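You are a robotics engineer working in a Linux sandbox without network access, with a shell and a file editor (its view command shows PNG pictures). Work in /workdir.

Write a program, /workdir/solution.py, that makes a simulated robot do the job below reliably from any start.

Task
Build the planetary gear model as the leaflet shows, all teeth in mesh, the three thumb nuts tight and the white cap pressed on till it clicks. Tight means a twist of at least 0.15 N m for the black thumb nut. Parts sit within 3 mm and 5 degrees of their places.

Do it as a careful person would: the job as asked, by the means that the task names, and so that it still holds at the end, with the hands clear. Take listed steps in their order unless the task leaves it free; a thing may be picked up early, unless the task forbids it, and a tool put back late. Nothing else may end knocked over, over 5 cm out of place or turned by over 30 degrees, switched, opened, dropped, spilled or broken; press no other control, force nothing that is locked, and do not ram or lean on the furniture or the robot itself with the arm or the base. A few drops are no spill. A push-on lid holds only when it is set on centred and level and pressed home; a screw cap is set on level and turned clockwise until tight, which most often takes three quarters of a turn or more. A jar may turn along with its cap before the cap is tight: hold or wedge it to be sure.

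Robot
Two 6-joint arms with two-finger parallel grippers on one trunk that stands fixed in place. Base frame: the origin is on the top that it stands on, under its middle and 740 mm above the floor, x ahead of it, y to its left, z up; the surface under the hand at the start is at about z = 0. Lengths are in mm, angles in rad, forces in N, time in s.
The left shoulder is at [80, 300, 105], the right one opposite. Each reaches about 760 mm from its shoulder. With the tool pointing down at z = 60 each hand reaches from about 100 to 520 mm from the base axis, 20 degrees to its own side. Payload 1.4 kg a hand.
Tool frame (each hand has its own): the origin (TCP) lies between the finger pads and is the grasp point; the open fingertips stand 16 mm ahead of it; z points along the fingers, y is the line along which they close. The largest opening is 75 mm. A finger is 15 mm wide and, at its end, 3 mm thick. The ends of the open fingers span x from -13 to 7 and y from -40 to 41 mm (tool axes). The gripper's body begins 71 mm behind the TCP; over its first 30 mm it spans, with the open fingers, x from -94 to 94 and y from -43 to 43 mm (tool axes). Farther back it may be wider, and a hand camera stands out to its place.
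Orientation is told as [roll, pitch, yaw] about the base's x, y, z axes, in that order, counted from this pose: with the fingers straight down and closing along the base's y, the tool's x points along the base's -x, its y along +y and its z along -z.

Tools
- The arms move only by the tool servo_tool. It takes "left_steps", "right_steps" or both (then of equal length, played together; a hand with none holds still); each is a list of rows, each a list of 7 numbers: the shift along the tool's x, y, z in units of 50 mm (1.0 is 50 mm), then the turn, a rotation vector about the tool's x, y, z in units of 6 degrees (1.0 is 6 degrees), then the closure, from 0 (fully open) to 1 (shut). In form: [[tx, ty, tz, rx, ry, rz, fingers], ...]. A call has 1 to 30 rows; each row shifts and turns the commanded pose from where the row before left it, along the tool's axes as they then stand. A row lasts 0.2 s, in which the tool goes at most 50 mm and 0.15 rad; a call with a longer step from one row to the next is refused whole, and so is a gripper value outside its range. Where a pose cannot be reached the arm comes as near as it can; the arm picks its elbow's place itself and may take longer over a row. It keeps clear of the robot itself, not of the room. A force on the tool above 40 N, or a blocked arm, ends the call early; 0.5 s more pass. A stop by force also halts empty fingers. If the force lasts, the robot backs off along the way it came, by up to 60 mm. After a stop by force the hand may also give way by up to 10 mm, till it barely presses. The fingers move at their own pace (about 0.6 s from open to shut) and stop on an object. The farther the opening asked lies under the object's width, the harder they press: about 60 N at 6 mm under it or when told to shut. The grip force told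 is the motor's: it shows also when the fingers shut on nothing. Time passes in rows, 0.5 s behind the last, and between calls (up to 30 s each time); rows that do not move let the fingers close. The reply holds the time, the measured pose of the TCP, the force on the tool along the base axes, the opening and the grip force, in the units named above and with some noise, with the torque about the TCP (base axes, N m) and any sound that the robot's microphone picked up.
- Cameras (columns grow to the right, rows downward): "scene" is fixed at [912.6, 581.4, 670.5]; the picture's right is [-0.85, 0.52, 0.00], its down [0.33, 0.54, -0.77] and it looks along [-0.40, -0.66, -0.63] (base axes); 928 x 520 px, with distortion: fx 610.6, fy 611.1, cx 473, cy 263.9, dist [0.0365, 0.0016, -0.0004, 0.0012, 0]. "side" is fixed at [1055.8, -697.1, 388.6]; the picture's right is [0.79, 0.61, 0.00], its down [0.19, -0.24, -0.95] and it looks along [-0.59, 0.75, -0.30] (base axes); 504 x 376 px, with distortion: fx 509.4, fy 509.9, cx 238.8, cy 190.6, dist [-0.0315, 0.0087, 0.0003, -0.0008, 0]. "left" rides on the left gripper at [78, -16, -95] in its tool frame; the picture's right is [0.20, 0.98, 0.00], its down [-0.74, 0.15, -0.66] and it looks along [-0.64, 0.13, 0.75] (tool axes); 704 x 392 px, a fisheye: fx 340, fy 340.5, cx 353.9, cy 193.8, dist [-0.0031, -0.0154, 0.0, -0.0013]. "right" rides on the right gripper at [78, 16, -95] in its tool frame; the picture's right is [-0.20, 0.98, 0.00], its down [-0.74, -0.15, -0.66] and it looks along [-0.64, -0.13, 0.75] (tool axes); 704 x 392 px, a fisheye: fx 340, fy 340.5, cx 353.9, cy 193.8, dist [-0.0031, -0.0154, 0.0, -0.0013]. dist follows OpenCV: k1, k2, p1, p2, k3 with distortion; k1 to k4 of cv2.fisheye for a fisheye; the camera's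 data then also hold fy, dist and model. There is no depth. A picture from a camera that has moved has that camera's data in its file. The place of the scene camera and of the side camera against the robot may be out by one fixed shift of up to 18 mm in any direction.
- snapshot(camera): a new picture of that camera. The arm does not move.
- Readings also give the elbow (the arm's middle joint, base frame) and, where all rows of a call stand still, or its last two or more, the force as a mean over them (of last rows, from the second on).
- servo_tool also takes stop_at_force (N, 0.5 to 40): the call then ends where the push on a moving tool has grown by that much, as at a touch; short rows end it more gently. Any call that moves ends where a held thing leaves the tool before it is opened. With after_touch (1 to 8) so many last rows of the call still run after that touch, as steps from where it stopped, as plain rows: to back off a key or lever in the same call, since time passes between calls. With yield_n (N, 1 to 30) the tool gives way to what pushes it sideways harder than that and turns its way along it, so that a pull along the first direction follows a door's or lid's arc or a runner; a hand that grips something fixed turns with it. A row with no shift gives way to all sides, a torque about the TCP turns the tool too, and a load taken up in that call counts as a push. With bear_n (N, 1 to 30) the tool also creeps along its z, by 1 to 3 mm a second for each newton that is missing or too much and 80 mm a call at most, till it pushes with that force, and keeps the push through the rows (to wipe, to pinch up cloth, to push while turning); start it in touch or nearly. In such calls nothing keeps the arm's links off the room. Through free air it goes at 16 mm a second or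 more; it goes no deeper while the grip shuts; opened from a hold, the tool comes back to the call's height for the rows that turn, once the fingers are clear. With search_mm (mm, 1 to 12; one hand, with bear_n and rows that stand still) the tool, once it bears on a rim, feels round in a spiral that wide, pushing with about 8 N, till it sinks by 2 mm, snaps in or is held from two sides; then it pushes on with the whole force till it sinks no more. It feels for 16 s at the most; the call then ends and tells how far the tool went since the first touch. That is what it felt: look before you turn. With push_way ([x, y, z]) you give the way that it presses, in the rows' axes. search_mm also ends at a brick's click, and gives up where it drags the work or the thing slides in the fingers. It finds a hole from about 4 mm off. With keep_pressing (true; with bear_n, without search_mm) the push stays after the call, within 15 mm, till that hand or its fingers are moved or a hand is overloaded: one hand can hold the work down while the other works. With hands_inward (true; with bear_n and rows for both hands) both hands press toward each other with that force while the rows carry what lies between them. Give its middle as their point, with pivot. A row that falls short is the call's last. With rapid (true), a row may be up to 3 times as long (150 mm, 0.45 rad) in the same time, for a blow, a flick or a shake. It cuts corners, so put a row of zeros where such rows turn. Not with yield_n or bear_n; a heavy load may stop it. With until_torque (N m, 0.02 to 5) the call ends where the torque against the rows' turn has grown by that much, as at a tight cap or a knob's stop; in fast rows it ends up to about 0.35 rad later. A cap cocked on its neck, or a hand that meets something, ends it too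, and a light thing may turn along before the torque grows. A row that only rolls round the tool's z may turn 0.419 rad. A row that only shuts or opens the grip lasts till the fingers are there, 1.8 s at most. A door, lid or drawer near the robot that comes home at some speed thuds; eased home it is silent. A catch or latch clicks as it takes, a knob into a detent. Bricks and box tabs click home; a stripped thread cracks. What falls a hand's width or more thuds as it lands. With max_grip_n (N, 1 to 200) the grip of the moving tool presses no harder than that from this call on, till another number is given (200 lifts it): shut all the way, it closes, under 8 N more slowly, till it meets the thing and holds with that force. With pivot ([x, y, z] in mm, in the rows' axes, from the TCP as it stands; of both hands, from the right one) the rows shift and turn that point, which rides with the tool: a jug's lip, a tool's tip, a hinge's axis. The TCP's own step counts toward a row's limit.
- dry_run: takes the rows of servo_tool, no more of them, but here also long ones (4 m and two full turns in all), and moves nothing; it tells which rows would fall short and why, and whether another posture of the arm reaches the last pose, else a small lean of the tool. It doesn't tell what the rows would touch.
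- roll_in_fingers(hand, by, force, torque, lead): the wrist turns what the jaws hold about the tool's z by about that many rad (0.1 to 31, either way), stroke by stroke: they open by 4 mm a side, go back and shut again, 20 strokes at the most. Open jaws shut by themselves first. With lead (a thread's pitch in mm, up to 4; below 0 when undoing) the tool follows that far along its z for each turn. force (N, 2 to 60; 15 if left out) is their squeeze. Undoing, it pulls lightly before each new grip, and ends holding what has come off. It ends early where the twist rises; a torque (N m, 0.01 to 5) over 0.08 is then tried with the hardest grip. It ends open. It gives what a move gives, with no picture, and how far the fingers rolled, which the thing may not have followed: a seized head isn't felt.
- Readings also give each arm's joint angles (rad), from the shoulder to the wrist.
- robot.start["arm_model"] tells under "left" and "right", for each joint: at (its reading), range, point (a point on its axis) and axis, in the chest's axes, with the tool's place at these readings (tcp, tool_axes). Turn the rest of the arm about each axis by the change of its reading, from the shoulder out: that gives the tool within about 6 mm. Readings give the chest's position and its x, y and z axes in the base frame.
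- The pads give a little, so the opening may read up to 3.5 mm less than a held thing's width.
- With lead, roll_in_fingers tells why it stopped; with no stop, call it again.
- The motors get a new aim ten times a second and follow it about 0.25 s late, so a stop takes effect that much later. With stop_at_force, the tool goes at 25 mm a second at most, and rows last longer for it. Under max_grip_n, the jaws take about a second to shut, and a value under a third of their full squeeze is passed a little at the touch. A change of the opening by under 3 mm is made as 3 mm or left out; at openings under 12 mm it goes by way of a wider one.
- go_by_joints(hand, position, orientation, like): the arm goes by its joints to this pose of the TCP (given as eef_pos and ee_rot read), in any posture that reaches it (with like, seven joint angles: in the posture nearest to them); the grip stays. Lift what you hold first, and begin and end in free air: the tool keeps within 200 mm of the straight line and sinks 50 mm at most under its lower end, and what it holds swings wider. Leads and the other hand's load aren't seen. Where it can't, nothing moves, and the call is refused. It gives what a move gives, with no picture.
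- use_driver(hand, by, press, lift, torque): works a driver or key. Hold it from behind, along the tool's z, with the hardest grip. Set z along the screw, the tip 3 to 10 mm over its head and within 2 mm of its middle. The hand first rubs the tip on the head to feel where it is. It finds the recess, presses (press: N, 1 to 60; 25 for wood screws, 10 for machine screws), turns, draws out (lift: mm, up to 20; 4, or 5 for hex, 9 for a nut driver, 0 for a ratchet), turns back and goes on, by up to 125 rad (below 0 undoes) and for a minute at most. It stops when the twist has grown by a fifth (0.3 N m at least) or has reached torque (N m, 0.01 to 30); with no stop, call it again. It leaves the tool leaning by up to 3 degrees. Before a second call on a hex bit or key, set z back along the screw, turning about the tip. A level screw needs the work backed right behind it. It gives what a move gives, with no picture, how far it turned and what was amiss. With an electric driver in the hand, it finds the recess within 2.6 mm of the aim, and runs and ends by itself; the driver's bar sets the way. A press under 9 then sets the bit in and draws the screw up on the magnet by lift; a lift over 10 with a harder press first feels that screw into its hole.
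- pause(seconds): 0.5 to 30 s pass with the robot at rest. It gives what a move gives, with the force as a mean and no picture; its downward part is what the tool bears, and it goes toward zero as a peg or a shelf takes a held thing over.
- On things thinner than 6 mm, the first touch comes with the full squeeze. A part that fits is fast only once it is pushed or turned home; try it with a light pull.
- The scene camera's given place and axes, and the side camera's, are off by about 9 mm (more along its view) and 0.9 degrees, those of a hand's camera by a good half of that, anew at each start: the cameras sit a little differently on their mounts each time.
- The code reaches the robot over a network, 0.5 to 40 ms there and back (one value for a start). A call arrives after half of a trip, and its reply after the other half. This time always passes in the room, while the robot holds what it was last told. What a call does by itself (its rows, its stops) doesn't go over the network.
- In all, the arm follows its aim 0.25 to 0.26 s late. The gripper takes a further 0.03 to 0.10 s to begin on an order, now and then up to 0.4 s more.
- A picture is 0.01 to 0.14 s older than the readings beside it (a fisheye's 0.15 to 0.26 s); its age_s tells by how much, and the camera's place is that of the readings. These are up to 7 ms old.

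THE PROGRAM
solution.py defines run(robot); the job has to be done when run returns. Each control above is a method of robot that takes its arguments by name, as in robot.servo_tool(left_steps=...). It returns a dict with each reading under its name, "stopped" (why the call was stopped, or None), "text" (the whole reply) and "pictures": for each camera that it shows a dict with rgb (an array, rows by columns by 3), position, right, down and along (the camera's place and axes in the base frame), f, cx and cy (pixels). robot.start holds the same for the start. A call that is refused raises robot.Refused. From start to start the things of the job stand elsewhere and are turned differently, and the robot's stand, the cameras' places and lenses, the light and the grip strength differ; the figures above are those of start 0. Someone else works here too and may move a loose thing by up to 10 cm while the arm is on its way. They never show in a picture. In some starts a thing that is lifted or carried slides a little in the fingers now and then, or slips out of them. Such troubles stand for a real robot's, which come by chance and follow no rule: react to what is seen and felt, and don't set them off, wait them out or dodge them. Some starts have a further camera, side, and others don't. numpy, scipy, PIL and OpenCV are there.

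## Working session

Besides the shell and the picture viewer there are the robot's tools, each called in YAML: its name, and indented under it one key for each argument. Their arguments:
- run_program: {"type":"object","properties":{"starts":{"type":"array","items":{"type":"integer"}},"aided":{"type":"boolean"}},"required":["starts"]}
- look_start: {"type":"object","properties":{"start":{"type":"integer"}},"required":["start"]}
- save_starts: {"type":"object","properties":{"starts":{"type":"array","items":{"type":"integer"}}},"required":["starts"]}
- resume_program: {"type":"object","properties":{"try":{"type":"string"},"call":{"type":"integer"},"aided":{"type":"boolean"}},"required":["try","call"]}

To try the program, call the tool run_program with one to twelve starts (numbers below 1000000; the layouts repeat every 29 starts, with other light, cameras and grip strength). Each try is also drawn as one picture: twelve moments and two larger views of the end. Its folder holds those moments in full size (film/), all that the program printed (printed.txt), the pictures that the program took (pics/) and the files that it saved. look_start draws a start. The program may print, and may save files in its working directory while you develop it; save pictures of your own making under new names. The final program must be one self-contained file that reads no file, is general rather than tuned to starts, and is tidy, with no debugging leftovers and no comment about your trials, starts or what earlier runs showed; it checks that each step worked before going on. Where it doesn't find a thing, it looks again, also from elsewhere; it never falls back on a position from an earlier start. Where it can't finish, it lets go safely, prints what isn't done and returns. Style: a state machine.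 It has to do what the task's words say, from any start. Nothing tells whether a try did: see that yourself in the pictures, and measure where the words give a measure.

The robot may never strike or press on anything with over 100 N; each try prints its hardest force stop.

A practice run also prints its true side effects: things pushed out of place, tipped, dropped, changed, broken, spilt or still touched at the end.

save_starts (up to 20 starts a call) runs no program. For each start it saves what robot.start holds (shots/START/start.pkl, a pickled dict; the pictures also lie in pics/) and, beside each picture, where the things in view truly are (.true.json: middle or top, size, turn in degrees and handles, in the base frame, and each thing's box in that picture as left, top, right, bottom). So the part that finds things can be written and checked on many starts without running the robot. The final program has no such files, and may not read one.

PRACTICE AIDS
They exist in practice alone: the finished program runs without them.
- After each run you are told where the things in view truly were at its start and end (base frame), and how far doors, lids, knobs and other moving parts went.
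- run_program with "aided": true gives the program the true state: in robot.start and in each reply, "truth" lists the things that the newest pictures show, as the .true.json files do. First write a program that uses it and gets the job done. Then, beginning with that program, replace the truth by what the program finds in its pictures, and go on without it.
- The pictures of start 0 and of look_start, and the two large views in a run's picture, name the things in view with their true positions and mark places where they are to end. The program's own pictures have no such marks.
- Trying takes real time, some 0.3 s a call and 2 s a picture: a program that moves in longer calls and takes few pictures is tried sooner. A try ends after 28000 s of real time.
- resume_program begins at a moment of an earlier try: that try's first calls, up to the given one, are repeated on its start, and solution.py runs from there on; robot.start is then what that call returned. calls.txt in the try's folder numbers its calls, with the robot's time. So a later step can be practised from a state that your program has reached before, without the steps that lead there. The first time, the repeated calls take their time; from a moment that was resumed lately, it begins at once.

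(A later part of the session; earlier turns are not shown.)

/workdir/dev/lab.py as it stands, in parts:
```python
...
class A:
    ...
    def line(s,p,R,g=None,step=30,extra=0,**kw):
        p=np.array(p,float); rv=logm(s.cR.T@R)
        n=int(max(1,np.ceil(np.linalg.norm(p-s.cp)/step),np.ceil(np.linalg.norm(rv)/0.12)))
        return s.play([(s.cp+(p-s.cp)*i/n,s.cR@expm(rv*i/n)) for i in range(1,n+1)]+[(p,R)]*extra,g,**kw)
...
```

```bash
cd /workdir; d=$(ls -d runs/*|tail -1); echo $d; cat $d/printed.txt | cut -c1-220; ls $d/pics
```

```text
runs/004_start0
 right cmd [ 470. -120.  110.] err [-14.   -3.3   2.4] dq [ -1.812 -25.425  22.18   36.664 -15.695   7.079] F [-8.5 -4.2 -2.8] w 75.0
 right cmd [460. -20. 110.] err [1.9 1.9 9. ] dq [ -4.815 -28.076  18.814 -27.319 -15.696   3.076] F [-7.4 -5.9 -4.5] w 75.0
0 0.008 [  0.185 -30.076  22.814 -18.319 -13.696   3.076] [ -0.426 -27.87   19.981 -16.18  -12.625   3.184] [-4.4 -4.5 -1.7] [ 0.1  -0.01  0.03]
0 0.016 [  9.185 -28.076  18.814 -16.319 -13.696   3.076] [  7.759 -26.2    16.815 -14.68  -14.948   2.436] [-9.2 -6.4 -4.5] [ 0.08 -0.07  0.03]
0 0.024 [ 16.185 -28.076  20.814 -16.319 -13.696   3.076] [ 15.773 -27.622  18.994 -16.447 -13.542   3.365] [-8.2 -6.4 -4. ] [ 0.04 -0.02  0.04]
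0 0.032 [ 23.185 -27.076  18.814 -16.319 -13.696   3.076] [ 21.985 -26.851  20.317 -17.534 -14.859   2.643] [-8.4 -6.6 -4. ] [ 0.08 -0.02  0.02]
0 0.04 [ 35.185 -27.076  18.814 -16.319 -10.696   3.076] [ 34.341 -25.312  17.498 -15.247 -10.72    2.971] [-8.6 -7.6 -4.1] [ 0.11 -0.02  0.04]
0 0.048 [ 40.185 -27.076  20.814 -16.319 -10.696   2.076] [ 40.436 -24.149  16.951 -14.854 -11.08    2.141] [-6.7 -5.1 -3. ] [ 0.06 -0.06  0.03]
0 0.04 [ 38.185 -27.076  18.814 -16.319 -11.696   2.076] [ 39.151 -24.684  18.061 -16.426 -11.191   1.878] [-7.7 -6.6 -3.6] [ 0.1  -0.05 -0.03]
0 0.032 [ 35.185 -25.076  16.814 -15.319 -10.696   2.076] [ 35.526 -24.651  18.41  -16.812 -11.043   2.223] [-8.9 -6.9 -4.3] [ 0.09 -0.06  0.03]
0 0.024 [ 31.185 -23.076  16.814 -15.319 -10.696   2.076] [ 31.415 -21.683  15.437 -14.795 -11.485   1.203] [-9.9 -5.3 -5.2] [ 0.16 -0.05 -0.02]
0 0.016 [ 24.185 -21.076  15.814 -15.319 -10.696   3.076] [ 23.84  -20.062  13.538 -14.532 -10.923   2.513] [-10.3  -6.7  -5.1] [ 0.13 -0.06  0.  ]
0 0.008 [ 16.185 -21.076  13.814 -13.319 -10.696   3.076] [ 15.958 -20.388  12.473 -13.151 -10.483   3.541] [-9.2 -6.7 -3.9] [ 0.14 -0.04 -0.03]
0 0.0 [  9.185 -20.076  11.814 -13.319 -10.696   3.076] [  8.544 -21.651  13.812 -15.223 -10.64    3.157] [-10.   -6.5  -4.4] [ 0.12 -0.06  0.03]
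0 -0.008 [  0.185 -21.076  11.814 -13.319 -10.696   3.076] [  0.365 -21.851  14.539 -15.747  -9.711   2.993] [-5.9 -3.7 -2.6] [ 0.06 -0.04  0.  ]
0 -0.016 [ -6.815 -20.076   9.814 -13.319 -10.696   3.076] [ -7.584 -20.792  12.773 -15.049  -9.295   3.958] [-7.9 -4.5 -3.6] [ 0.1  -0.05  0.  ]
0 -0.024 [-15.815 -20.076   9.814 -13.319  -8.696   3.076] [-15.763 -20.768  13.136 -15.443  -8.97    4.712] [-7.8 -4.5 -3. ] [ 0.12 -0.05  0.02]
0 -0.032 [-24.815 -20.076   9.814 -13.319  -8.696   3.076] [-24.599 -17.965   7.823 -11.929  -7.909   4.865] [-6.6 -4.5 -3. ] [ 0.13 -0.02  0.  ]
0 -0.04 [-32.815 -20.076   9.814 -13.319  -8.696   3.076] [-32.524 -20.065  10.747 -13.746  -8.271   4.013] [-6.8 -3.1 -3.7] [ 0.09 -0.01 -0.06]
0 -0.048 [-39.815 -20.076   8.814 -13.319  -8.696   3.076] [-40.08  -18.199   8.03  -12.891  -8.491   3.503] [-6.6 -4.2 -2.6] [ 0.09  0.   -0.01]
0 -0.04 [-38.815 -20.076   8.814 -13.319  -8.696   3.076] [-38.953 -19.889  11.662 -14.841  -8.045   4.537] [-6.5 -5.  -3. ] [ 0.06 -0.03  0.01]
0 -0.032 [-34.815 -20.076   8.814 -13.319  -8.696   3.076] [-35.153 -18.769   9.386 -13.667  -8.916   2.517] [-7.  -4.4 -2.6] [ 0.09 -0.04 -0.02]
0 -0.024 [-32.815 -18.076   8.814 -11.319  -8.696   3.076] [-31.92  -18.543   9.009 -13.535  -8.032   4.568] [-8.  -5.8 -3.7] [ 0.08 -0.01  0.01]
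0 -0.016 [-20.815 -20.076   8.814 -13.319  -8.696   3.076] [-21.399 -19.221   9.744 -13.574 -10.013   2.291] [-7.8 -4.6 -4. ] [ 0.13 -0.03  0.02]
0 -0.008 [-13.815 -20.076   8.814 -13.319  -8.696   3.076] [-13.722 -18.686   9.248 -13.624  -8.349   3.831] [-6.4 -5.4 -2.9] [ 0.07 -0.06  0.03]
0 0.0 [ -6.815 -20.076   8.814 -13.319  -8.696   3.076] [ -5.917 -18.769   8.582 -12.881  -8.03    4.571] [-7.1 -4.7 -2.8] [ 0.08 -0.04 -0.03]
1 0.008 [ -6.815 -20.076  11.814 -15.319 -10.696   3.076] [ -6.14  -19.896  11.274 -14.432  -9.91    2.53 ] [-1.3 -1.6  0.3] [0.05 0.01 0.01]
1 0.016 [ -6.815 -14.076   8.814 -13.319 -10.696   2.076] [ -6.512 -12.205   5.959 -10.804 -10.071   2.193] [-5.3 -3.4 -1.8] [ 0.09 -0.04 -0.04]
1 0.024 [ -6.815   4.924   4.814  -9.319 -10.696   2.076] [ -5.942   5.104   6.697 -11.854  -8.894   2.737] [-8.  -5.5 -3.1] [ 0.12 -0.06  0.02]
1 0.032 [ -4.815   7.924   6.814 -11.319 -10.696   2.076] [ -5.474   9.442   5.406 -10.905  -8.731   3.176] [-4.6 -3.3 -1.7] [ 0.09 -0.02 -0.04]
1 0.04 [ -4.815   9.924   6.814 -11.319  -8.696   2.076] [-5.827 11.102  4.619 -9.775 -8.868  2.85 ] [-4.5 -3.5 -0.6] [ 0.08  0.01 -0.02]
1 0.048 [-4.815 28.924  2.814 -9.319 -8.696  2.076] [-5.272 32.871 -1.809 -6.122 -8.727  3.391] [-6.5 -5.8 -4.1] [ 0.13 -0.03  0.01]
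1 0.04 [ -4.815  28.924   4.814  -9.319 -10.696   2.076] [ -5.444  29.749   3.47  -10.276  -8.781   3.228] [-4.8 -3.  -2.3] [ 0.08 -0.06  0.01]
1 0.032 [ -4.815  25.924   8.814 -11.319  -8.696   2.076] [ -5.203  28.873   4.563 -10.496  -8.696   3.453] [2.2 1.  0.5] [ 0.1  -0.02 -0.02]
1 0.024 [ -4.815  27.924   6.814 -11.319  -8.696   2.076] [-5.224 29.788  2.602 -9.432 -9.409  1.562] [-3.1 -2.1 -2.7] [ 0.09 -0.02  0.03]
1 0.016 [ -4.815  27.924   4.814 -11.319  -8.696   3.076] [-5.622 30.401  0.763 -8.223 -9.844  3.061] [-2.9 -2.2 -3.6] [ 0.11 -0.07  0.01]
1 0.008 [ -4.815  25.924   6.814 -11.319  -8.696   2.076] [ -4.86   25.741   8.651 -13.437  -9.277   1.901] [-1.1 -1.7 -2.1] [ 0.12 -0.02 -0.02]
1 0.0 [ -4.815  25.924   8.814 -13.319  -8.696   3.076] [ -4.61   26.202   7.067 -12.333  -8.478   4.004] [ 1.3 -0.1 -1.4] [ 0.1  -0.01  0.05]
1 -0.008 [-4.815 25.924 -2.186 -6.319 -8.696  3.076] [-5.266 25.029 -1.427 -6.665 -9.698  3.386] [-0.6  0.1 -2.9] [ 0.1  -0.09  0.  ]
1 -0.016 [-4.815 23.924 -0.186 -6.319 -8.696  3.076] [-5.086 23.519  0.118 -7.697 -8.63   3.553] [ 2.6  0.7 -1.7] [ 0.08 -0.05  0.01]
1 -0.024 [ -4.815  11.924   1.814  -8.319 -10.696   2.076] [ -5.217  12.035   1.63   -8.709 -10.379   1.558] [5.8 3.8 0.7] [ 0.02  0.   -0.03]
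1 -0.032 [-4.815  6.924  1.814 -8.319 -8.696  3.076] [-5.243  7.259  2.26  -9.581 -9.632  3.385] [4.7 2.5 0. ] [ 0.07 -0.03  0.02]
1 -0.04 [-4.815 -7.076  2.814 -9.319 -8.696  3.076] [-4.624 -7.097  1.974 -8.941 -8.345  3.936] [5.1 3.4 1.1] [0.02 0.02 0.05]
1 -0.048 [-4.815 -7.076 -0.186 -8.319 -8.696  3.076] [-4.811 -7.384 -0.338 -8.339 -8.411  3.761] [ 0.  -0.5 -2.9] [ 0.12 -0.06  0.08]
1 -0.04 [-4.815 -9.076  2.814 -9.319 -8.696  3.076] [-4.567 -8.337  1.263 -8.99  -8.315  3.986] [4.6 3.2 0.5] [0.07 0.02 0.04]
1 -0.032 [-4.815 -7.076  1.814 -8.319 -8.696  3.076] [-4.513 -7.532 -0.091 -8.442 -8.294  4.036] [ 1.  -0.2 -1. ] [0.09 0.01 0.01]
1 -0.024 [-4.815 -9.076  2.814 -9.319 -8.696  3.076] [-4.268 -8.587  2.086 -9.565 -8.199  4.261] [5.  2.5 1.3] [0.03 0.04 0.01]
1 -0.016 [-4.815 -7.076 -2.186 -6.319 -8.696  3.076] [-4.142 -7.427  0.135 -8.759 -8.929  2.535] [-1.1 -1.7 -1.7] [ 0.04 -0.02  0.05]
1 -0.008 [-3.815 -7.076 -0.186 -8.319 -8.696  3.076] [-4.142 -7.531  0.712 -9.232 -8.929  2.535] [ 0.6 -1.  -0.4] [ 0.05 -0.03  0.08]
1 0.0 [-3.815 -6.076 -4.186 -4.319 -8.696  3.076] [-3.914 -3.612 -5.903 -4.538 -8.845  2.747] [-6.4 -4.3 -2.8] [ 0.04 -0.03  0.03]
2 0.008 [-3.815 -6.076 -2.186 -6.319 -8.696  3.076] [-3.845 -5.007 -3.152 -5.895 -8.819  2.81 ] [-2.3 -0.4 -0.6] [ 0.08 -0.03  0.01]
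2 0.016 [-3.815 -7.076  2.814 -8.319 -8.696  3.076] [-3.764 -5.921 -0.424 -5.709 -8.793  2.888] [3.7 2.8 3.6] [0.02 0.06 0.  ]
2 0.024 [-3.815 -7.076  8.814 -8.319 -8.696  3.076] [-3.016 -5.87   4.486 -5.673 -7.522  3.585] [3.5 1.5 1.9] [0.06 0.   0.06]
2 0.032 [-3.815 -7.076 18.814 -8.319 -8.696  3.076] [-3.843 -6.826 17.164 -8.395 -9.863  2.831] [3.5 2.1 3.1] [ 0.04 -0.02  0.  ]
2 0.04 [-3.815 -7.076 27.814 -8.319 -8.696  3.076] [-3.231 -6.978 25.537 -6.618 -8.669  3.412] [3.1 1.9 2.8] [0.02 0.   0.02]
2 0.048 [-3.815 -7.076 27.814 -8.319 -8.696  3.076] [-3.109 -7.613 27.405 -7.852 -8.624  3.526] [1.6 0.2 1.1] [0.03 0.   0.02]
2 0.04 [-3.815 -7.076 29.814 -8.319 -8.696  3.076] [-2.805 -8.48  29.254 -8.833 -7.513  3.809] [3.4 1.3 2.1] [0.06 0.   0.02]
2 0.032 [-3.815 -6.076 23.814 -6.319 -8.696  3.076] [-2.698 -6.826 26.078 -7.312 -7.475  3.909] [-4.9 -3.9 -3.4] [ 0.11 -0.04  0.01]
2 0.024 [-3.815 -6.076 23.814 -6.319 -8.696  3.076] [-3.3   -5.899 24.528 -6.687 -8.694  3.348] [-5.4 -3.4 -3.2] [ 0.08 -0.03  0.04]
2 0.016 [-3.815 -6.076 23.814 -6.319 -8.696  3.076] [-2.468 -5.63  23.669 -6.101 -7.391  4.123] [-4.5 -3.3 -2.1] [0.06 0.   0.04]
2 0.008 [-3.815 -6.076 23.814 -6.319 -8.696  3.076] [-2.948 -5.08  22.35  -5.332 -8.565  3.676] [-4.6 -3.  -3.5] [0.09 0.03 0.03]
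2 0.0 [-3.815 -6.076 23.814 -6.319 -8.696  3.076] [-2.893 -5.517 22.468 -6.013 -8.542  3.726] [-3.9 -3.8 -2.4] [0.04 0.02 0.01]
2 -0.008 [-3.815 -4.076  4.814 -4.319 -8.696  3.076] [-2.776 -3.521  3.948 -4.485 -7.442  3.812] [-5.8 -5.  -3. ] [0.11 0.   0.05]
2 -0.016 [-3.815 -6.076  4.814 -6.319 -8.696  3.076] [-2.963 -5.564  5.982 -7.476 -7.502  3.634] [-3.5 -3.1 -2.6] [0.04 0.03 0.05]
2 -0.024 [ -3.815  -4.076 -12.186  -4.319  -8.696   3.076] [-2.593 -6.238 -8.001 -8.825 -8.298  3.95 ] [-4.1 -3.1 -2.6] [0.07 0.01 0.05]
2 -0.032 [ -4.815  -4.076 -19.186  -4.319  -8.696   3.076] [ -4.547  -3.903 -20.274  -4.874 -10.059   2.15 ] [-2.3 -1.8 -2.1] [ 0.04  0.01 -0.02]
2 -0.04 [ -3.815  -6.076 -17.186  -6.319  -8.696   3.076] [ -3.653  -4.236 -20.115  -4.707  -9.7     2.969] [-0.9 -1.2 -0.4] [0.04 0.06 0.03]
2 -0.048 [ -3.815  -2.076 -33.186  -2.319  -8.696   3.076] [ -3.204  -0.041 -37.249  -0.771  -9.49    3.367] [-7.6 -5.9 -3.9] [ 0.05 -0.02  0.  ]
2 -0.04 [ -3.815  -6.076 -31.186  -6.319  -8.696   3.076] [ -2.679  -5.014 -32.285  -6.763  -8.252   3.835] [3.7 1.6 2.1] [0.03 0.08 0.03]
2 -0.032 [ -3.815  -6.076 -28.186  -8.319  -8.696   3.076] [ -2.777  -4.365 -29.481  -6.216  -8.307   3.753] [4.1 2.4 3.8] [-0.01  0.07  0.04]
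2 -0.024 [ -3.815  -6.076 -28.186  -6.319  -8.696   3.076] [ -2.654  -5.101 -27.429  -7.532  -8.257   3.865] [3.6 2.2 2.3] [0.02 0.01 0.03]
2 -0.016 [ -1.815  -6.076 -26.186  -6.319  -8.696   3.076] [ -2.873  -5.961 -24.023  -8.064 -10.173   1.844] [2.7 2.3 2.8] [0.05 0.   0.02]
2 -0.008 [-1.815 -7.076 -4.186 -8.319 -8.696  3.076] [ -2.356  -7.799  -0.026 -10.223  -8.008   2.336] [3.9 2.  2.7] [0.03 0.04 0.02]
2 0.0 [-3.815 -6.076 -4.186 -8.319 -8.696  3.076] [ -3.246  -8.335   1.692 -11.401 -10.356   1.517] [4.3 2.2 1.8] [0.05 0.   0.02]
3 0.008 [-3.815 -6.076 -5.186 -6.319 -8.696  3.076] [-2.534 -5.458 -3.585 -7.003 -8.081  2.174] [-0.4  0.   0.2] [ 0.07 -0.02  0.01]
3 0.016 [-3.815 -4.076 -7.186  0.681 -8.696  3.076] [-3.046 -4.622 -5.236 -1.202 -8.52   3.552] [-4.4 -2.5 -1.6] [ 0.1 -0.1  0. ]
3 0.024 [-3.815 -6.076 -4.186 -1.319 -8.696  2.076] [-3.682 -7.339 -0.264 -3.452 -8.764  2.965] [3.9 2.8 2.4] [ 0.05 -0.03  0.  ]
3 0.032 [-3.815 -6.076 -5.186  7.681 -8.696  2.076] [-2.123 -4.177 -6.63   8.754 -6.58   3.493] [-2.  -1.5 -0.7] [ 0.08 -0.04  0.06]
3 0.04 [-3.815 -7.076 -2.186  9.681 -8.696  2.076] [-2.727 -6.723 -2.336  9.015 -8.188  2.009] [4.1 3.4 3.1] [ 0.12 -0.05  0.04]
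3 0.048 [-3.815 -6.076 -4.186 19.681 -6.696  2.076] [-2.627 -5.021 -3.884 20.86  -8.176  2.111] [2.7 1.2 1.6] [ 0.08 -0.01 -0.04]
3 0.04 [-3.815 -4.076 -5.186 24.681 -6.696  2.076] [-2.789 -4.696 -4.766 25.411 -7.883  2.897] [-1.9 -2.  -1.4] [ 0.11 -0.07  0.03]
3 0.032 [-1.815 -6.076 -4.186 24.681 -8.696  2.076] [-2.543 -5.758 -2.578 24.282 -7.794  3.126] [1.  0.2 1. ] [0.04 0.01 0.01]
3 0.024 [-1.815 -7.076 -2.186 23.681 -6.696  3.076] [-2.42  -6.235 -1.775 23.955 -7.75   3.241] [4.  3.1 3.5] [0.06 0.1  0.04]
3 0.016 [-1.815 -6.076 -2.186 23.681 -8.696  3.076] [-2.243 -6.008 -1.754 23.706 -7.686  3.406] [3.  1.5 2.5] [-0.01  0.11  0.  ]
3 0.008 [-1.815 -4.076 -5.186 24.681 -8.696  3.076] [-2.436 -4.137 -5.305 25.387 -7.756  3.227] [-2.9 -1.4 -0.9] [0.   0.05 0.01]
3 0.0 [-1.815 -6.076 -4.186 21.681 -6.696  3.076] [-2.326 -5.407 -2.799 22.151 -7.709  3.326] [2.6 1.1 1.5] [0.02 0.18 0.01]
3 -0.008 [-1.815 -6.076 -2.186 12.681 -8.696  3.076] [-2.222 -6.924 -0.576 10.451 -8.007  2.48 ] [2.6 0.4 2.4] [-0.05  0.14  0.01]
3 -0.016 [-1.815 -7.076 -0.186  2.681 -8.696  3.076] [-1.718 -6.792 -0.007  1.74  -7.416  3.864] [4.4 3.  3.7] [-0.03  0.14  0.03]
3 -0.024 [-1.815 -6.076 -4.186 -1.319 -8.696  3.076] [-2.056 -4.892 -3.995 -0.162 -7.913  2.622] [0.6 0.2 1.1] [-0.03  0.1  -0.01]
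3 -0.032 [ -1.815  -7.076   1.814 -13.319  -8.696   3.076] [ -1.737  -6.288   1.277 -14.047  -7.37    3.824] [4.5 2.1 3.2] [-0.05  0.19  0.05]
3 -0.04 [ -1.815  -7.076   1.814 -27.319  -8.696   3.076] [ -1.727  -6.358   0.437 -25.138  -7.321   3.813] [4.5 3.3 3.8] [-0.04  0.15  0.  ]
3 -0.048 [ -1.815  -4.076  -2.186 -25.319  -8.696   3.076] [ -1.337  -5.568  -0.836 -26.657  -7.155   4.167] [-1.9 -1.2  0. ] [-0.03  0.07  0.06]
3 -0.04 [ -1.815  -7.076   1.814 -27.319  -8.696   3.076] [ -1.267  -6.952   1.895 -28.004  -7.127   4.231] [4.6 2.8 2.6] [-0.05  0.14  0.  ]
3 -0.032 [ -1.815  -7.076   1.814 -27.319  -8.696   3.076] [ -1.794  -7.943   3.559 -28.674  -7.34    3.749] [5.2 4.  2.5] [-0.02  0.11 -0.01]
3 -0.024 [ -1.815  -7.076   2.814 -27.319  -6.696   3.076] [ -1.499  -5.323  -0.901 -24.836  -7.229   4.022] [4.  2.4 3.2] [0.06 0.08 0.  ]
3 -0.016 [ -1.815  -6.076   1.814 -25.319  -8.696   3.076] [ -1.499  -5.426  -0.325 -25.309  -7.229   4.022] [1.3 0.4 1. ] [0.03 0.   0.04]
3 -0.008 [ -1.815  -6.076  -0.186 -25.319  -6.696   3.076] [ -1.85   -6.088   0.789 -25.758  -7.37    3.701] [-0.5 -0.6 -0.3] [ 0.1  -0.08  0.03]
3 0.0 [ -1.815  -7.076   2.814 -27.319  -6.696   3.076] [ -1.78   -7.47    3.514 -27.102  -7.342   3.765] [4.8 2.8 1.6] [ 0.11 -0.01  0.05]
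4 0.008 [ -1.815  -6.076   1.814 -23.319  -6.696   2.076] [ -2.527  -6.873   3.038 -24.21   -8.053   2.169] [0.6 0.2 0. ] [ 0.11 -0.07  0.03]
4 0.016 [ -3.815  -6.076  -0.186 -20.319  -3.696   2.076] [ -2.522  -3.882  -2.282 -18.871  -3.057   2.177] [-1.8 -1.4 -0.9] [ 0.16 -0.01  0.01]
4 0.024 [ -3.815  -6.076   1.814 -16.319   5.304   3.076] [ -2.965  -4.686  -0.386 -16.95    3.761   1.772] [ 0.6 -0.2  0.4] [ 0.09 -0.04  0.  ]
4 0.032 [ -1.815  -7.076   2.814 -18.319  16.304   3.076] [ -1.301  -6.887   4.411 -20.498  17.422   3.3  ] [4.7 2.9 2.4] [0.11 0.04 0.11]
4 0.04 [ -1.815  -6.076   1.814 -18.319  21.304   3.076] [ -2.249  -7.819   5.608 -20.75   20.442   3.348] [2.2 1.5 2. ] [ 0.12 -0.07  0.05]
4 0.048 [ -1.815  -7.076   4.814 -18.319  33.304   3.076] [ -2.244  -7.181   4.501 -19.271  32.046   2.436] [4.4 2.3 2.4] [0.07 0.01 0.02]
4 0.04 [ -1.815  -6.076   1.814 -16.319  33.304   2.076] [ -2.313  -5.233   1.004 -16.695  32.41    3.292] [-0.3 -0.5  0.1] [ 0.08 -0.05  0.02]
4 0.032 [ -1.815  -6.076   2.814 -18.319  31.304   3.076] [ -2.127  -5.674   2.132 -17.409  31.09    2.544] [1.3 1.  1.6] [ 0.03 -0.04  0.03]
4 0.024 [ -1.815  -7.076   2.814 -18.319  31.304   2.076] [ -2.058  -6.188   3.    -17.789  30.723   1.688] [2.6 2.7 1.9] [ 0.01 -0.07 -0.02]
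4 0.016 [ -1.815  -6.076   1.814 -16.319  29.304   2.076] [ -0.927  -6.249   3.063 -17.764  29.168   2.727] [-0.5 -0.1  0.1] [ 0.02 -0.11 -0.05]
4 0.008 [ -1.815  -6.076   2.814 -16.319  24.304   3.076] [ -1.228  -6.456   3.747 -18.237  25.444   3.371] [0.4 0.9 1.1] [-0.02 -0.08 -0.02]
4 0.0 [ -1.815  -6.076   2.814 -16.319  17.304   2.076] [ -1.868  -6.444   3.637 -18.205  16.404   0.943] [0.7 1.  0.5] [-0.02 -0.09 -0.07]
4 -0.008 [ -1.815  -6.076   2.814 -16.319  10.304   3.076] [ -1.458  -6.983   5.296 -19.307  11.353   3.158] [1.9 0.5 0.6] [ 0.   -0.07 -0.03]
4 -0.016 [ -1.815  -6.076   2.814 -16.319   2.304   2.076] [ -1.749  -4.383   1.267 -15.906   2.841   1.973] [1.9 1.1 0.6] [-0.05 -0.09 -0.08]
4 -0.024 [ -1.815  -6.076   2.814 -16.319  -3.696   3.076] [ -0.671  -4.141  -0.75  -14.143  -2.129   2.045] [2.3 1.6 1.9] [-0.05 -0.13 -0.04]
4 -0.032 [ -1.815  -6.076   2.814 -16.319 -10.696   2.076] [ -0.602  -5.167   1.81  -15.691  -9.102   2.108] [ 0.3 -0.7  1.1] [-0.01 -0.07 -0.06]
4 -0.04 [ -1.815  -6.076   2.814 -16.319 -18.696   2.076] [ -0.789  -4.529   0.82  -15.371 -17.783   2.857] [ 0.6  0.7 -0.1] [ 0.01 -0.12 -0.05]
4 -0.048 [ -1.815  -6.076   1.814 -16.319 -25.696   3.076] [ -1.31   -5.999   4.228 -17.321 -26.987   2.378] [ 0.4 -0.3 -0.1] [-0.01 -0.15 -0.05]
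4 -0.04 [ -1.815  -4.076  -0.186 -13.319 -29.696   2.076] [ -1.66   -3.881   0.288 -13.497 -30.129   2.057] [-2.5 -1.7 -2.8] [ 0.03 -0.1  -0.05]
4 -0.032 [ -1.815  -6.076   1.814 -15.319 -29.696   2.076] [ -1.229  -4.992   2.119 -14.197 -28.351   1.533] [-0.7 -0.8  0.2] [ 0.01 -0.06 -0.01]
4 -0.024 [ -1.815  -6.076   2.814 -15.319 -27.696   2.076] [ -1.541  -5.112   2.308 -14.307 -26.692   3.088] [1.5 0.3 0.3] [ 0.07 -0.01  0.  ]
4 -0.016 [ -3.815  -6.076   2.814 -15.319 -27.696   2.076] [ -3.293  -4.355   0.847 -14.609 -26.591   3.315] [2.  2.2 1.5] [ 0.03 -0.06  0.02]
4 -0.008 [ -3.815  -6.076   1.814 -15.319 -24.696   2.076] [ -2.511  -2.525  -2.485 -12.073 -25.07    2.195] [-0.6 -1.1 -1. ] [ 0.1  -0.05  0.  ]
4 0.0 [ -1.815  -6.076   2.814 -15.319 -15.696   2.076] [ -1.605  -6.195   3.787 -15.669 -15.714   3.027] [1.9 1.6 1.7] [0.12 0.02 0.01]
5 0.008 [ -3.815  -7.076   4.814 -16.319 -13.696   3.076] [ -3.339  -6.828   4.84  -16.09  -14.61    3.272] [3.4 2.3 1.7] [ 0.06 -0.01  0.04]
5 0.016 [ -1.815  -6.076   2.814 -15.319 -13.696   3.076] [ -2.092  -6.607   4.471 -15.958 -14.122   4.42 ] [1.8 0.5 1. ] [ 0.1  -0.07  0.12]
5 0.024 [ -1.815  -6.076   4.814 -15.319 -13.696   5.076] [ -1.144  -6.338   4.422 -16.191 -13.751   5.292] [1.4 1.  1.2] [ 0.05 -0.01  0.05]
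5 0.032 [  0.185  -6.076   4.814 -15.319 -11.696  14.076] [ -0.493  -5.537   2.899 -14.602 -11.987  14.181] [2.4 2.  1.4] [ 0.08 -0.04  0.1 ]
5 0.04 [  0.185  -6.076   4.814 -15.319 -10.696  24.076] [ -0.563  -5.621   3.095 -14.876 -11.108  23.322] [1.8 0.7 1. ] [ 0.07 -0.02  0.1 ]
5 0.048 [ -1.815  -6.076   2.814 -15.319 -10.696  33.076] [ -1.152  -2.641  -2.283 -10.675  -9.716  33.857] [-0.7 -0.6  0.1] [ 0.11 -0.07  0.09]
5 0.04 [ -1.815  -6.076   2.814 -15.319 -10.696  35.076] [ -0.903  -4.622   1.305 -13.361 -11.194  34.993] [-1.9 -1.1 -0.1] [ 0.08 -0.05  0.07]
5 0.032 [ -1.815  -6.076   2.814 -15.319 -11.696  33.076] [ -2.149  -4.849   1.685 -13.501 -11.68   33.845] [ 0.  -0.5 -0.2] [ 0.09 -0.04  0.  ]
5 0.024 [ -1.815  -6.076   4.814 -15.319 -10.696  33.076] [ -1.49   -4.047   0.504 -12.076 -11.236  32.624] [2.  1.6 1.4] [ 0.08  0.01 -0.04]
5 0.016 [ -1.815  -7.076   4.814 -15.319 -10.696  33.076] [ -1.191  -4.192   0.748 -12.178 -11.12   32.899] [2.5 2.  1.9] [ 0.07  0.06 -0.04]
5 0.008 [ -1.815  -4.076   1.814 -13.319 -10.696  26.076] [ -1.083  -3.71    0.475 -13.201  -9.775  26.537] [-4.4 -2.7 -2.4] [ 0.16 -0.07 -0.07]
5 0.0 [ -1.815  -6.076   2.814 -15.319 -10.696  17.076] [ -2.192  -5.212   2.558 -13.638 -11.715  17.227] [0.6 1.3 0.6] [ 0.05  0.   -0.02]
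5 -0.008 [ -1.815  -4.076   1.814 -13.319 -10.696   9.076] [ -1.598  -4.21    0.804 -12.735  -9.99    9.484] [-3.5 -3.  -2.2] [ 0.15 -0.05 -0.03]
5 -0.016 [ -3.815  -6.076   2.814 -15.319 -10.696   2.076] [ -2.722  -6.162   4.675 -15.553 -11.543   1.079] [1.5 0.9 0.7] [ 0.09  0.01 -0.03]
5 -0.024 [ -1.815  -4.076  -0.186 -11.319 -10.696  -6.924] [ -1.355  -3.835   0.512 -12.654  -9.516  -5.952] [-6.6 -4.1 -3.7] [ 0.13 -0.07 -0.05]
5 -0.032 [ -1.815  -4.076   1.814 -11.319 -10.696 -15.924] [ -1.907  -3.934   0.639 -10.612 -11.206 -14.762] [-4.4 -1.9 -1.2] [ 0.11 -0.03 -0.05]
5 -0.04 [ -1.815  -6.076   1.814 -11.319 -10.696 -22.924] [ -2.3    -5.102   2.593 -11.356 -11.846 -23.422] [-2.3 -2.2 -2.3] [ 0.09  0.02 -0.02]
5 -0.048 [ -3.815  -6.076   2.814 -11.319 -10.696 -32.924] [ -2.465  -4.408   1.438 -10.962  -9.786 -32.791] [0.7 1.1 0.9] [ 0.07 -0.02 -0.04]
5 -0.04 [ -1.815  -6.076   2.814 -11.319 -10.696 -34.924] [ -1.249  -4.742   2.399 -11.573 -10.478 -34.436] [ 0.4  0.7 -0.1] [ 0.02  0.   -0.01]
5 -0.032 [ -1.815  -6.076   2.814 -11.319 -10.696 -32.924] [ -2.028  -4.883   2.63  -11.631 -11.391 -34.233] [0.9 0.5 0.6] [ 0.11 -0.06  0.05]
5 -0.024 [ -1.815  -6.076   1.814 -11.319 -10.696 -32.924] [ -1.853  -4.553   2.075 -11.408 -11.323 -34.071] [-1.6 -0.7 -1. ] [ 0.06 -0.04  0.04]
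5 -0.016 [  0.185  -6.076   2.814 -11.319 -10.696 -30.924] [ -0.381  -4.711   1.943 -11.151  -9.978 -30.871] [0.4 0.  0.7] [ 0.04 -0.04  0.1 ]
5 -0.008 [  0.185  -6.076   8.814 -13.319 -10.696 -20.924] [ -1.038  -5.218   6.377 -11.038 -11.267 -22.295] [3.3 0.7 2.1] [0.02 0.01 0.07]
5 0.0 [ -1.815  -6.076   8.814 -13.319 -10.696 -20.924] [ -1.412  -5.52    7.289 -11.664 -10.644 -20.794] [2.6 1.  1.9] [0.02 0.   0.08]
 right cmd [460. -20.  80.] err [-4.8 -3.6 -2. ] dq [ -1.815   3.881  -5.232  30.77  -10.696 -18.924] F [4.1 3.3 2.8] w 75.0
 right cmd [ 440. -170.   90.] err [-1.1  1.3 -5.7] dq [  2.225  30.786 -23.467  28.194  -4.695   0.082] F [7.4 2.4 1.6] w 75.0
 right cmd [ 455. -170.   55.] err [-2.1  1.8 12.1] dq [  2.907 -17.785 -23.676  35.972  -4.695   0.081] F [1.1 0.6 1.9] w 75.0
 right cmd [ 555. -240.   55.] err [4.5 1.9 7.9] dq [  1.255 -30.52   29.314 -42.282   0.303   5.076] F [-10.4  -2.9  -2.8] w 75.0
 right cmd [ 555. -240.   35.] err [-1.8  1.3 14.9] dq [  1.255 -26.293 -12.207  25.013  -1.697   5.076] F [1.5 0.7 2.9] w 75.0
 right cmd [ 480. -310.   70.] err [-1.1  2.6 -7.9] dq [  4.65   31.7   -17.98   21.792   0.304   9.081] F [7.7 0.2 1.8] w 75.0
 left cmd [420. 135. 120.] err [-3.5 -1.4 -5.4] dq [ -3.554  29.597 -24.302  35.265 -24.723   5.041] F [ 4.  -2.4  1.2] w 75.0
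 left cmd [385. 135. 100.] err [-2.9  1.2 -3.6] dq [ -8.56   30.285 -28.532  43.806 -18.723   3.041] F [ 6.1 -2.3  1.5] w 75.0
 left cmd [470. 140. 100.] err [ 0.  -6.1  4.6] dq [  5.123 -21.799  18.894 -28.536 -15.723   9.042] F [-6.6  2.7 -2.7] w 75.0
 left cmd [470. 140.  50.] err [-7.2 -3.6  9.7] dq [  7.123 -15.16  -19.477  47.197 -15.723   9.042] F [ 0.1 -0.2  2. ] w 75.0
 left cmd [495. 235.  50.] err [-3.9 -6.6  3.2] dq [ 10.876  -7.12   -2.064  14.743 -11.723  14.042] F [ 2.7 -0.6  1.3] w 75.0
 left cmd [555. 255.  45.] err [ 2.2 -5.7  7.3] dq [  5.519 -31.398  31.672 -36.715 -10.723  10.042] F [-9.8  0.7 -2.4] w 75.0
 left cmd [394. 275.  55.] err [-2.2 -3.9 -2.4] dq [  5.565  19.085 -17.541  26.016 -11.723   5.041] F [ 5.4 -1.   1.2] w 75.0
 left cmd [420. 200. 130.] err [ 3.9 -3.7  3.4] dq [  0.289 -20.741  17.731 -40.431 -13.723   2.041] F [-4.5  2.1 -2.5] w 75.0
!! stopped in row 8 (left hand): the arm was blocked (upper arm on something outside); the commanded pose is now the measured one []
 left cmd [460. -20. 110.] err [-1.3 71.2 38.6] dq [-121.61  -272.634  304.264  -92.804  -10.723   19.042] F [ 4.3 -1.7  2.8] w 75.0
 left cmd [460. -20.  80.] err [-6.4 75.6 38.9] dq [-124.61  -257.016  262.646  -31.805  -10.723   19.042] F [ 2.2 -1.4  2.5] w 75.0
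000_left.json
000_left.png
000_right.json
000_right.png
000_scene.json
000_scene.png
000_side.json
000_side.png
002_right.json
002_right.png
004_right.json
004_right.png
169_right.json
169_right.png
172_right.json
172_right.png
174_right.json
174_right.png
176_right.json
176_right.png
178_right.json
178_right.png
180_right.json
180_right.png
183_right.json
183_right.png
186_left.json
186_left.png
188_left.json
188_left.png
190_left.json
190_left.png
192_left.json
192_left.png
195_left.json
195_left.png
197_left.json
197_left.png
199_left.json
199_left.png
201_left.json
201_left.png
203_left.json
203_left.png
206_left.json
206_left.png
207_scene.json
207_scene.png
208_side.json
208_side.png
```

```bash
cd /workdir/runs/004_start0/pics; python3 -c "
from PIL import Image
fs=['004_right','172_right','176_right','180_right','188_left','192_left','197_left','199_left']
W=Image.new('RGB',(704*2,392*4))
for i,f in enumerate(fs): W.paste(Image.open(f+'.png'),((i%2)*704,(i//2)*392))
W.save('/tmp/m.png')
W=Image.new('RGB',(928+692,520)); W.paste(Image.open('207_scene.png'),(0,0)); W.paste(Image.open('208_side.png').resize((692,516)),(928,0)); W.save('/tmp/a.png')
"
```

```text
(no output)
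```

View /tmp/m.png

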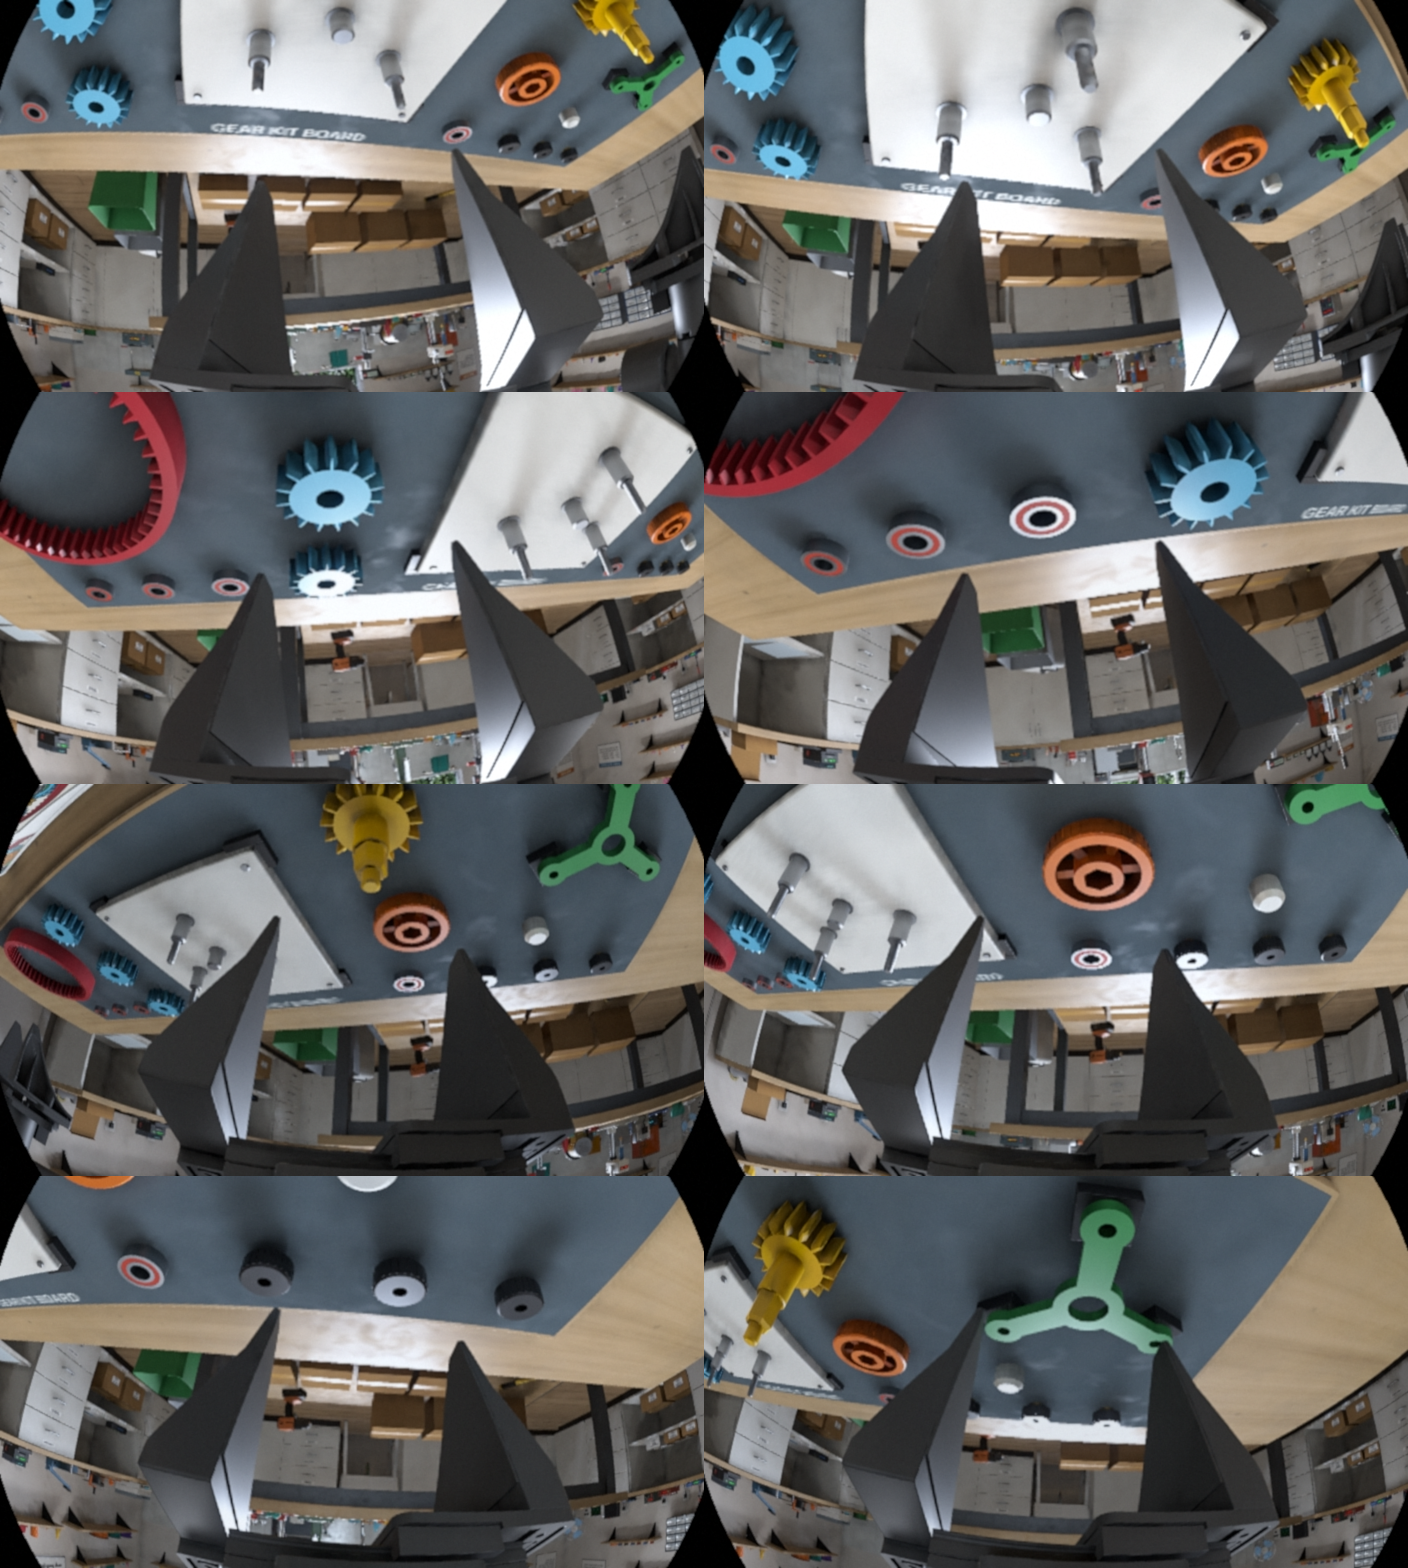

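View /tmp/a.png

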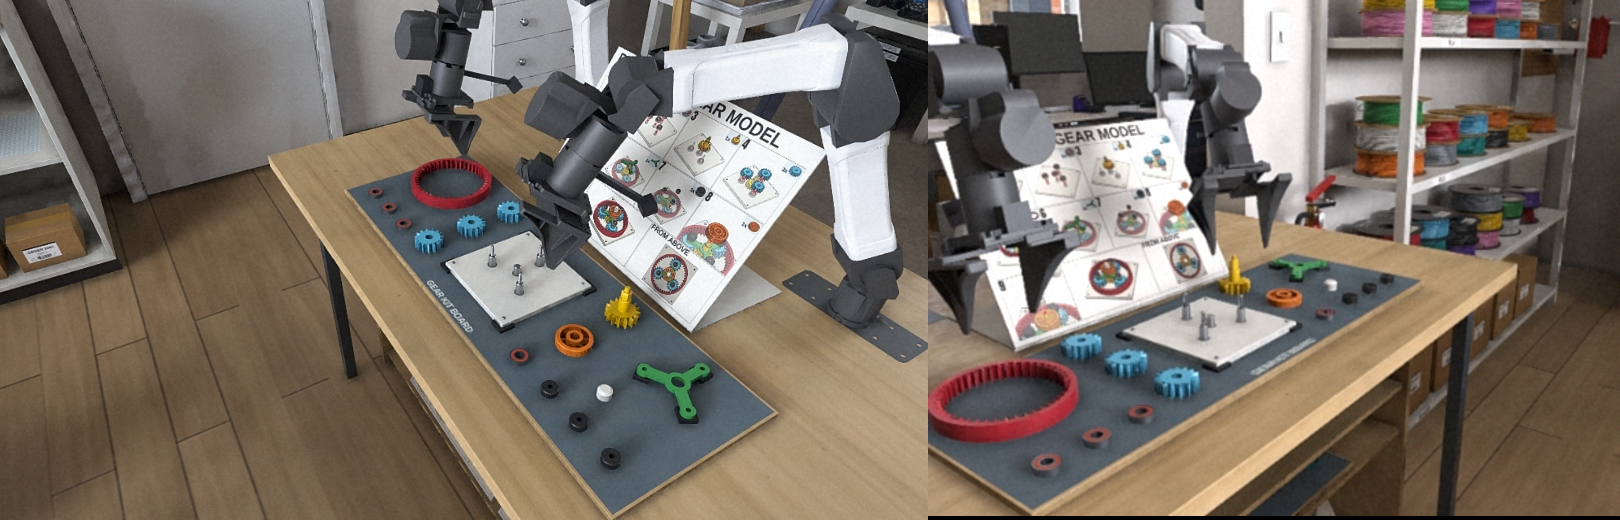

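```bash
cd /workdir; python3 -c "
from PIL import Image, ImageDraw
import numpy as np
def crop(f,box,s):
    im=Image.open(f).convert('RGB').crop(box).resize(((box[2]-box[0])*s,(box[3]-box[1])*s),Image.LANCZOS)
    d=ImageDraw.Draw(im)
    for x in range((box[0]//50+1)*50,box[2],50): d.line([((x-box[0]+.5)*s,0),((x-box[0]+.5)*s,8)],fill='red'); d.text(((x-box[0])*s,10),str(x),fill='red')
    for y in range((box[1]//50+1)*50,box[3],50): d.line([(0,(y-box[1]+.5)*s),(8,(y-box[1]+.5)*s)],fill='red'); d.text((10,(y-box[1])*s),str(y),fill='red')
    return im
W=Image.new('RGB',(1800,1500))
W.paste(crop('runs/003_start0/pics/032_scene.png',(480,0,928,370),2),(0,0))
W.paste(crop('shots/24/pics/000_scene.png',(430,0,880,370),2),(900,0))
W.paste(crop('shots/11/pics/000_scene.png',(100,0,550,370),2),(0,750))
W.paste(crop('shots/1/pics/000_scene.png',(478,0,928,370),2),(900,750))
W.save('/tmp/m.png')
"
```

```text
(no output)
```

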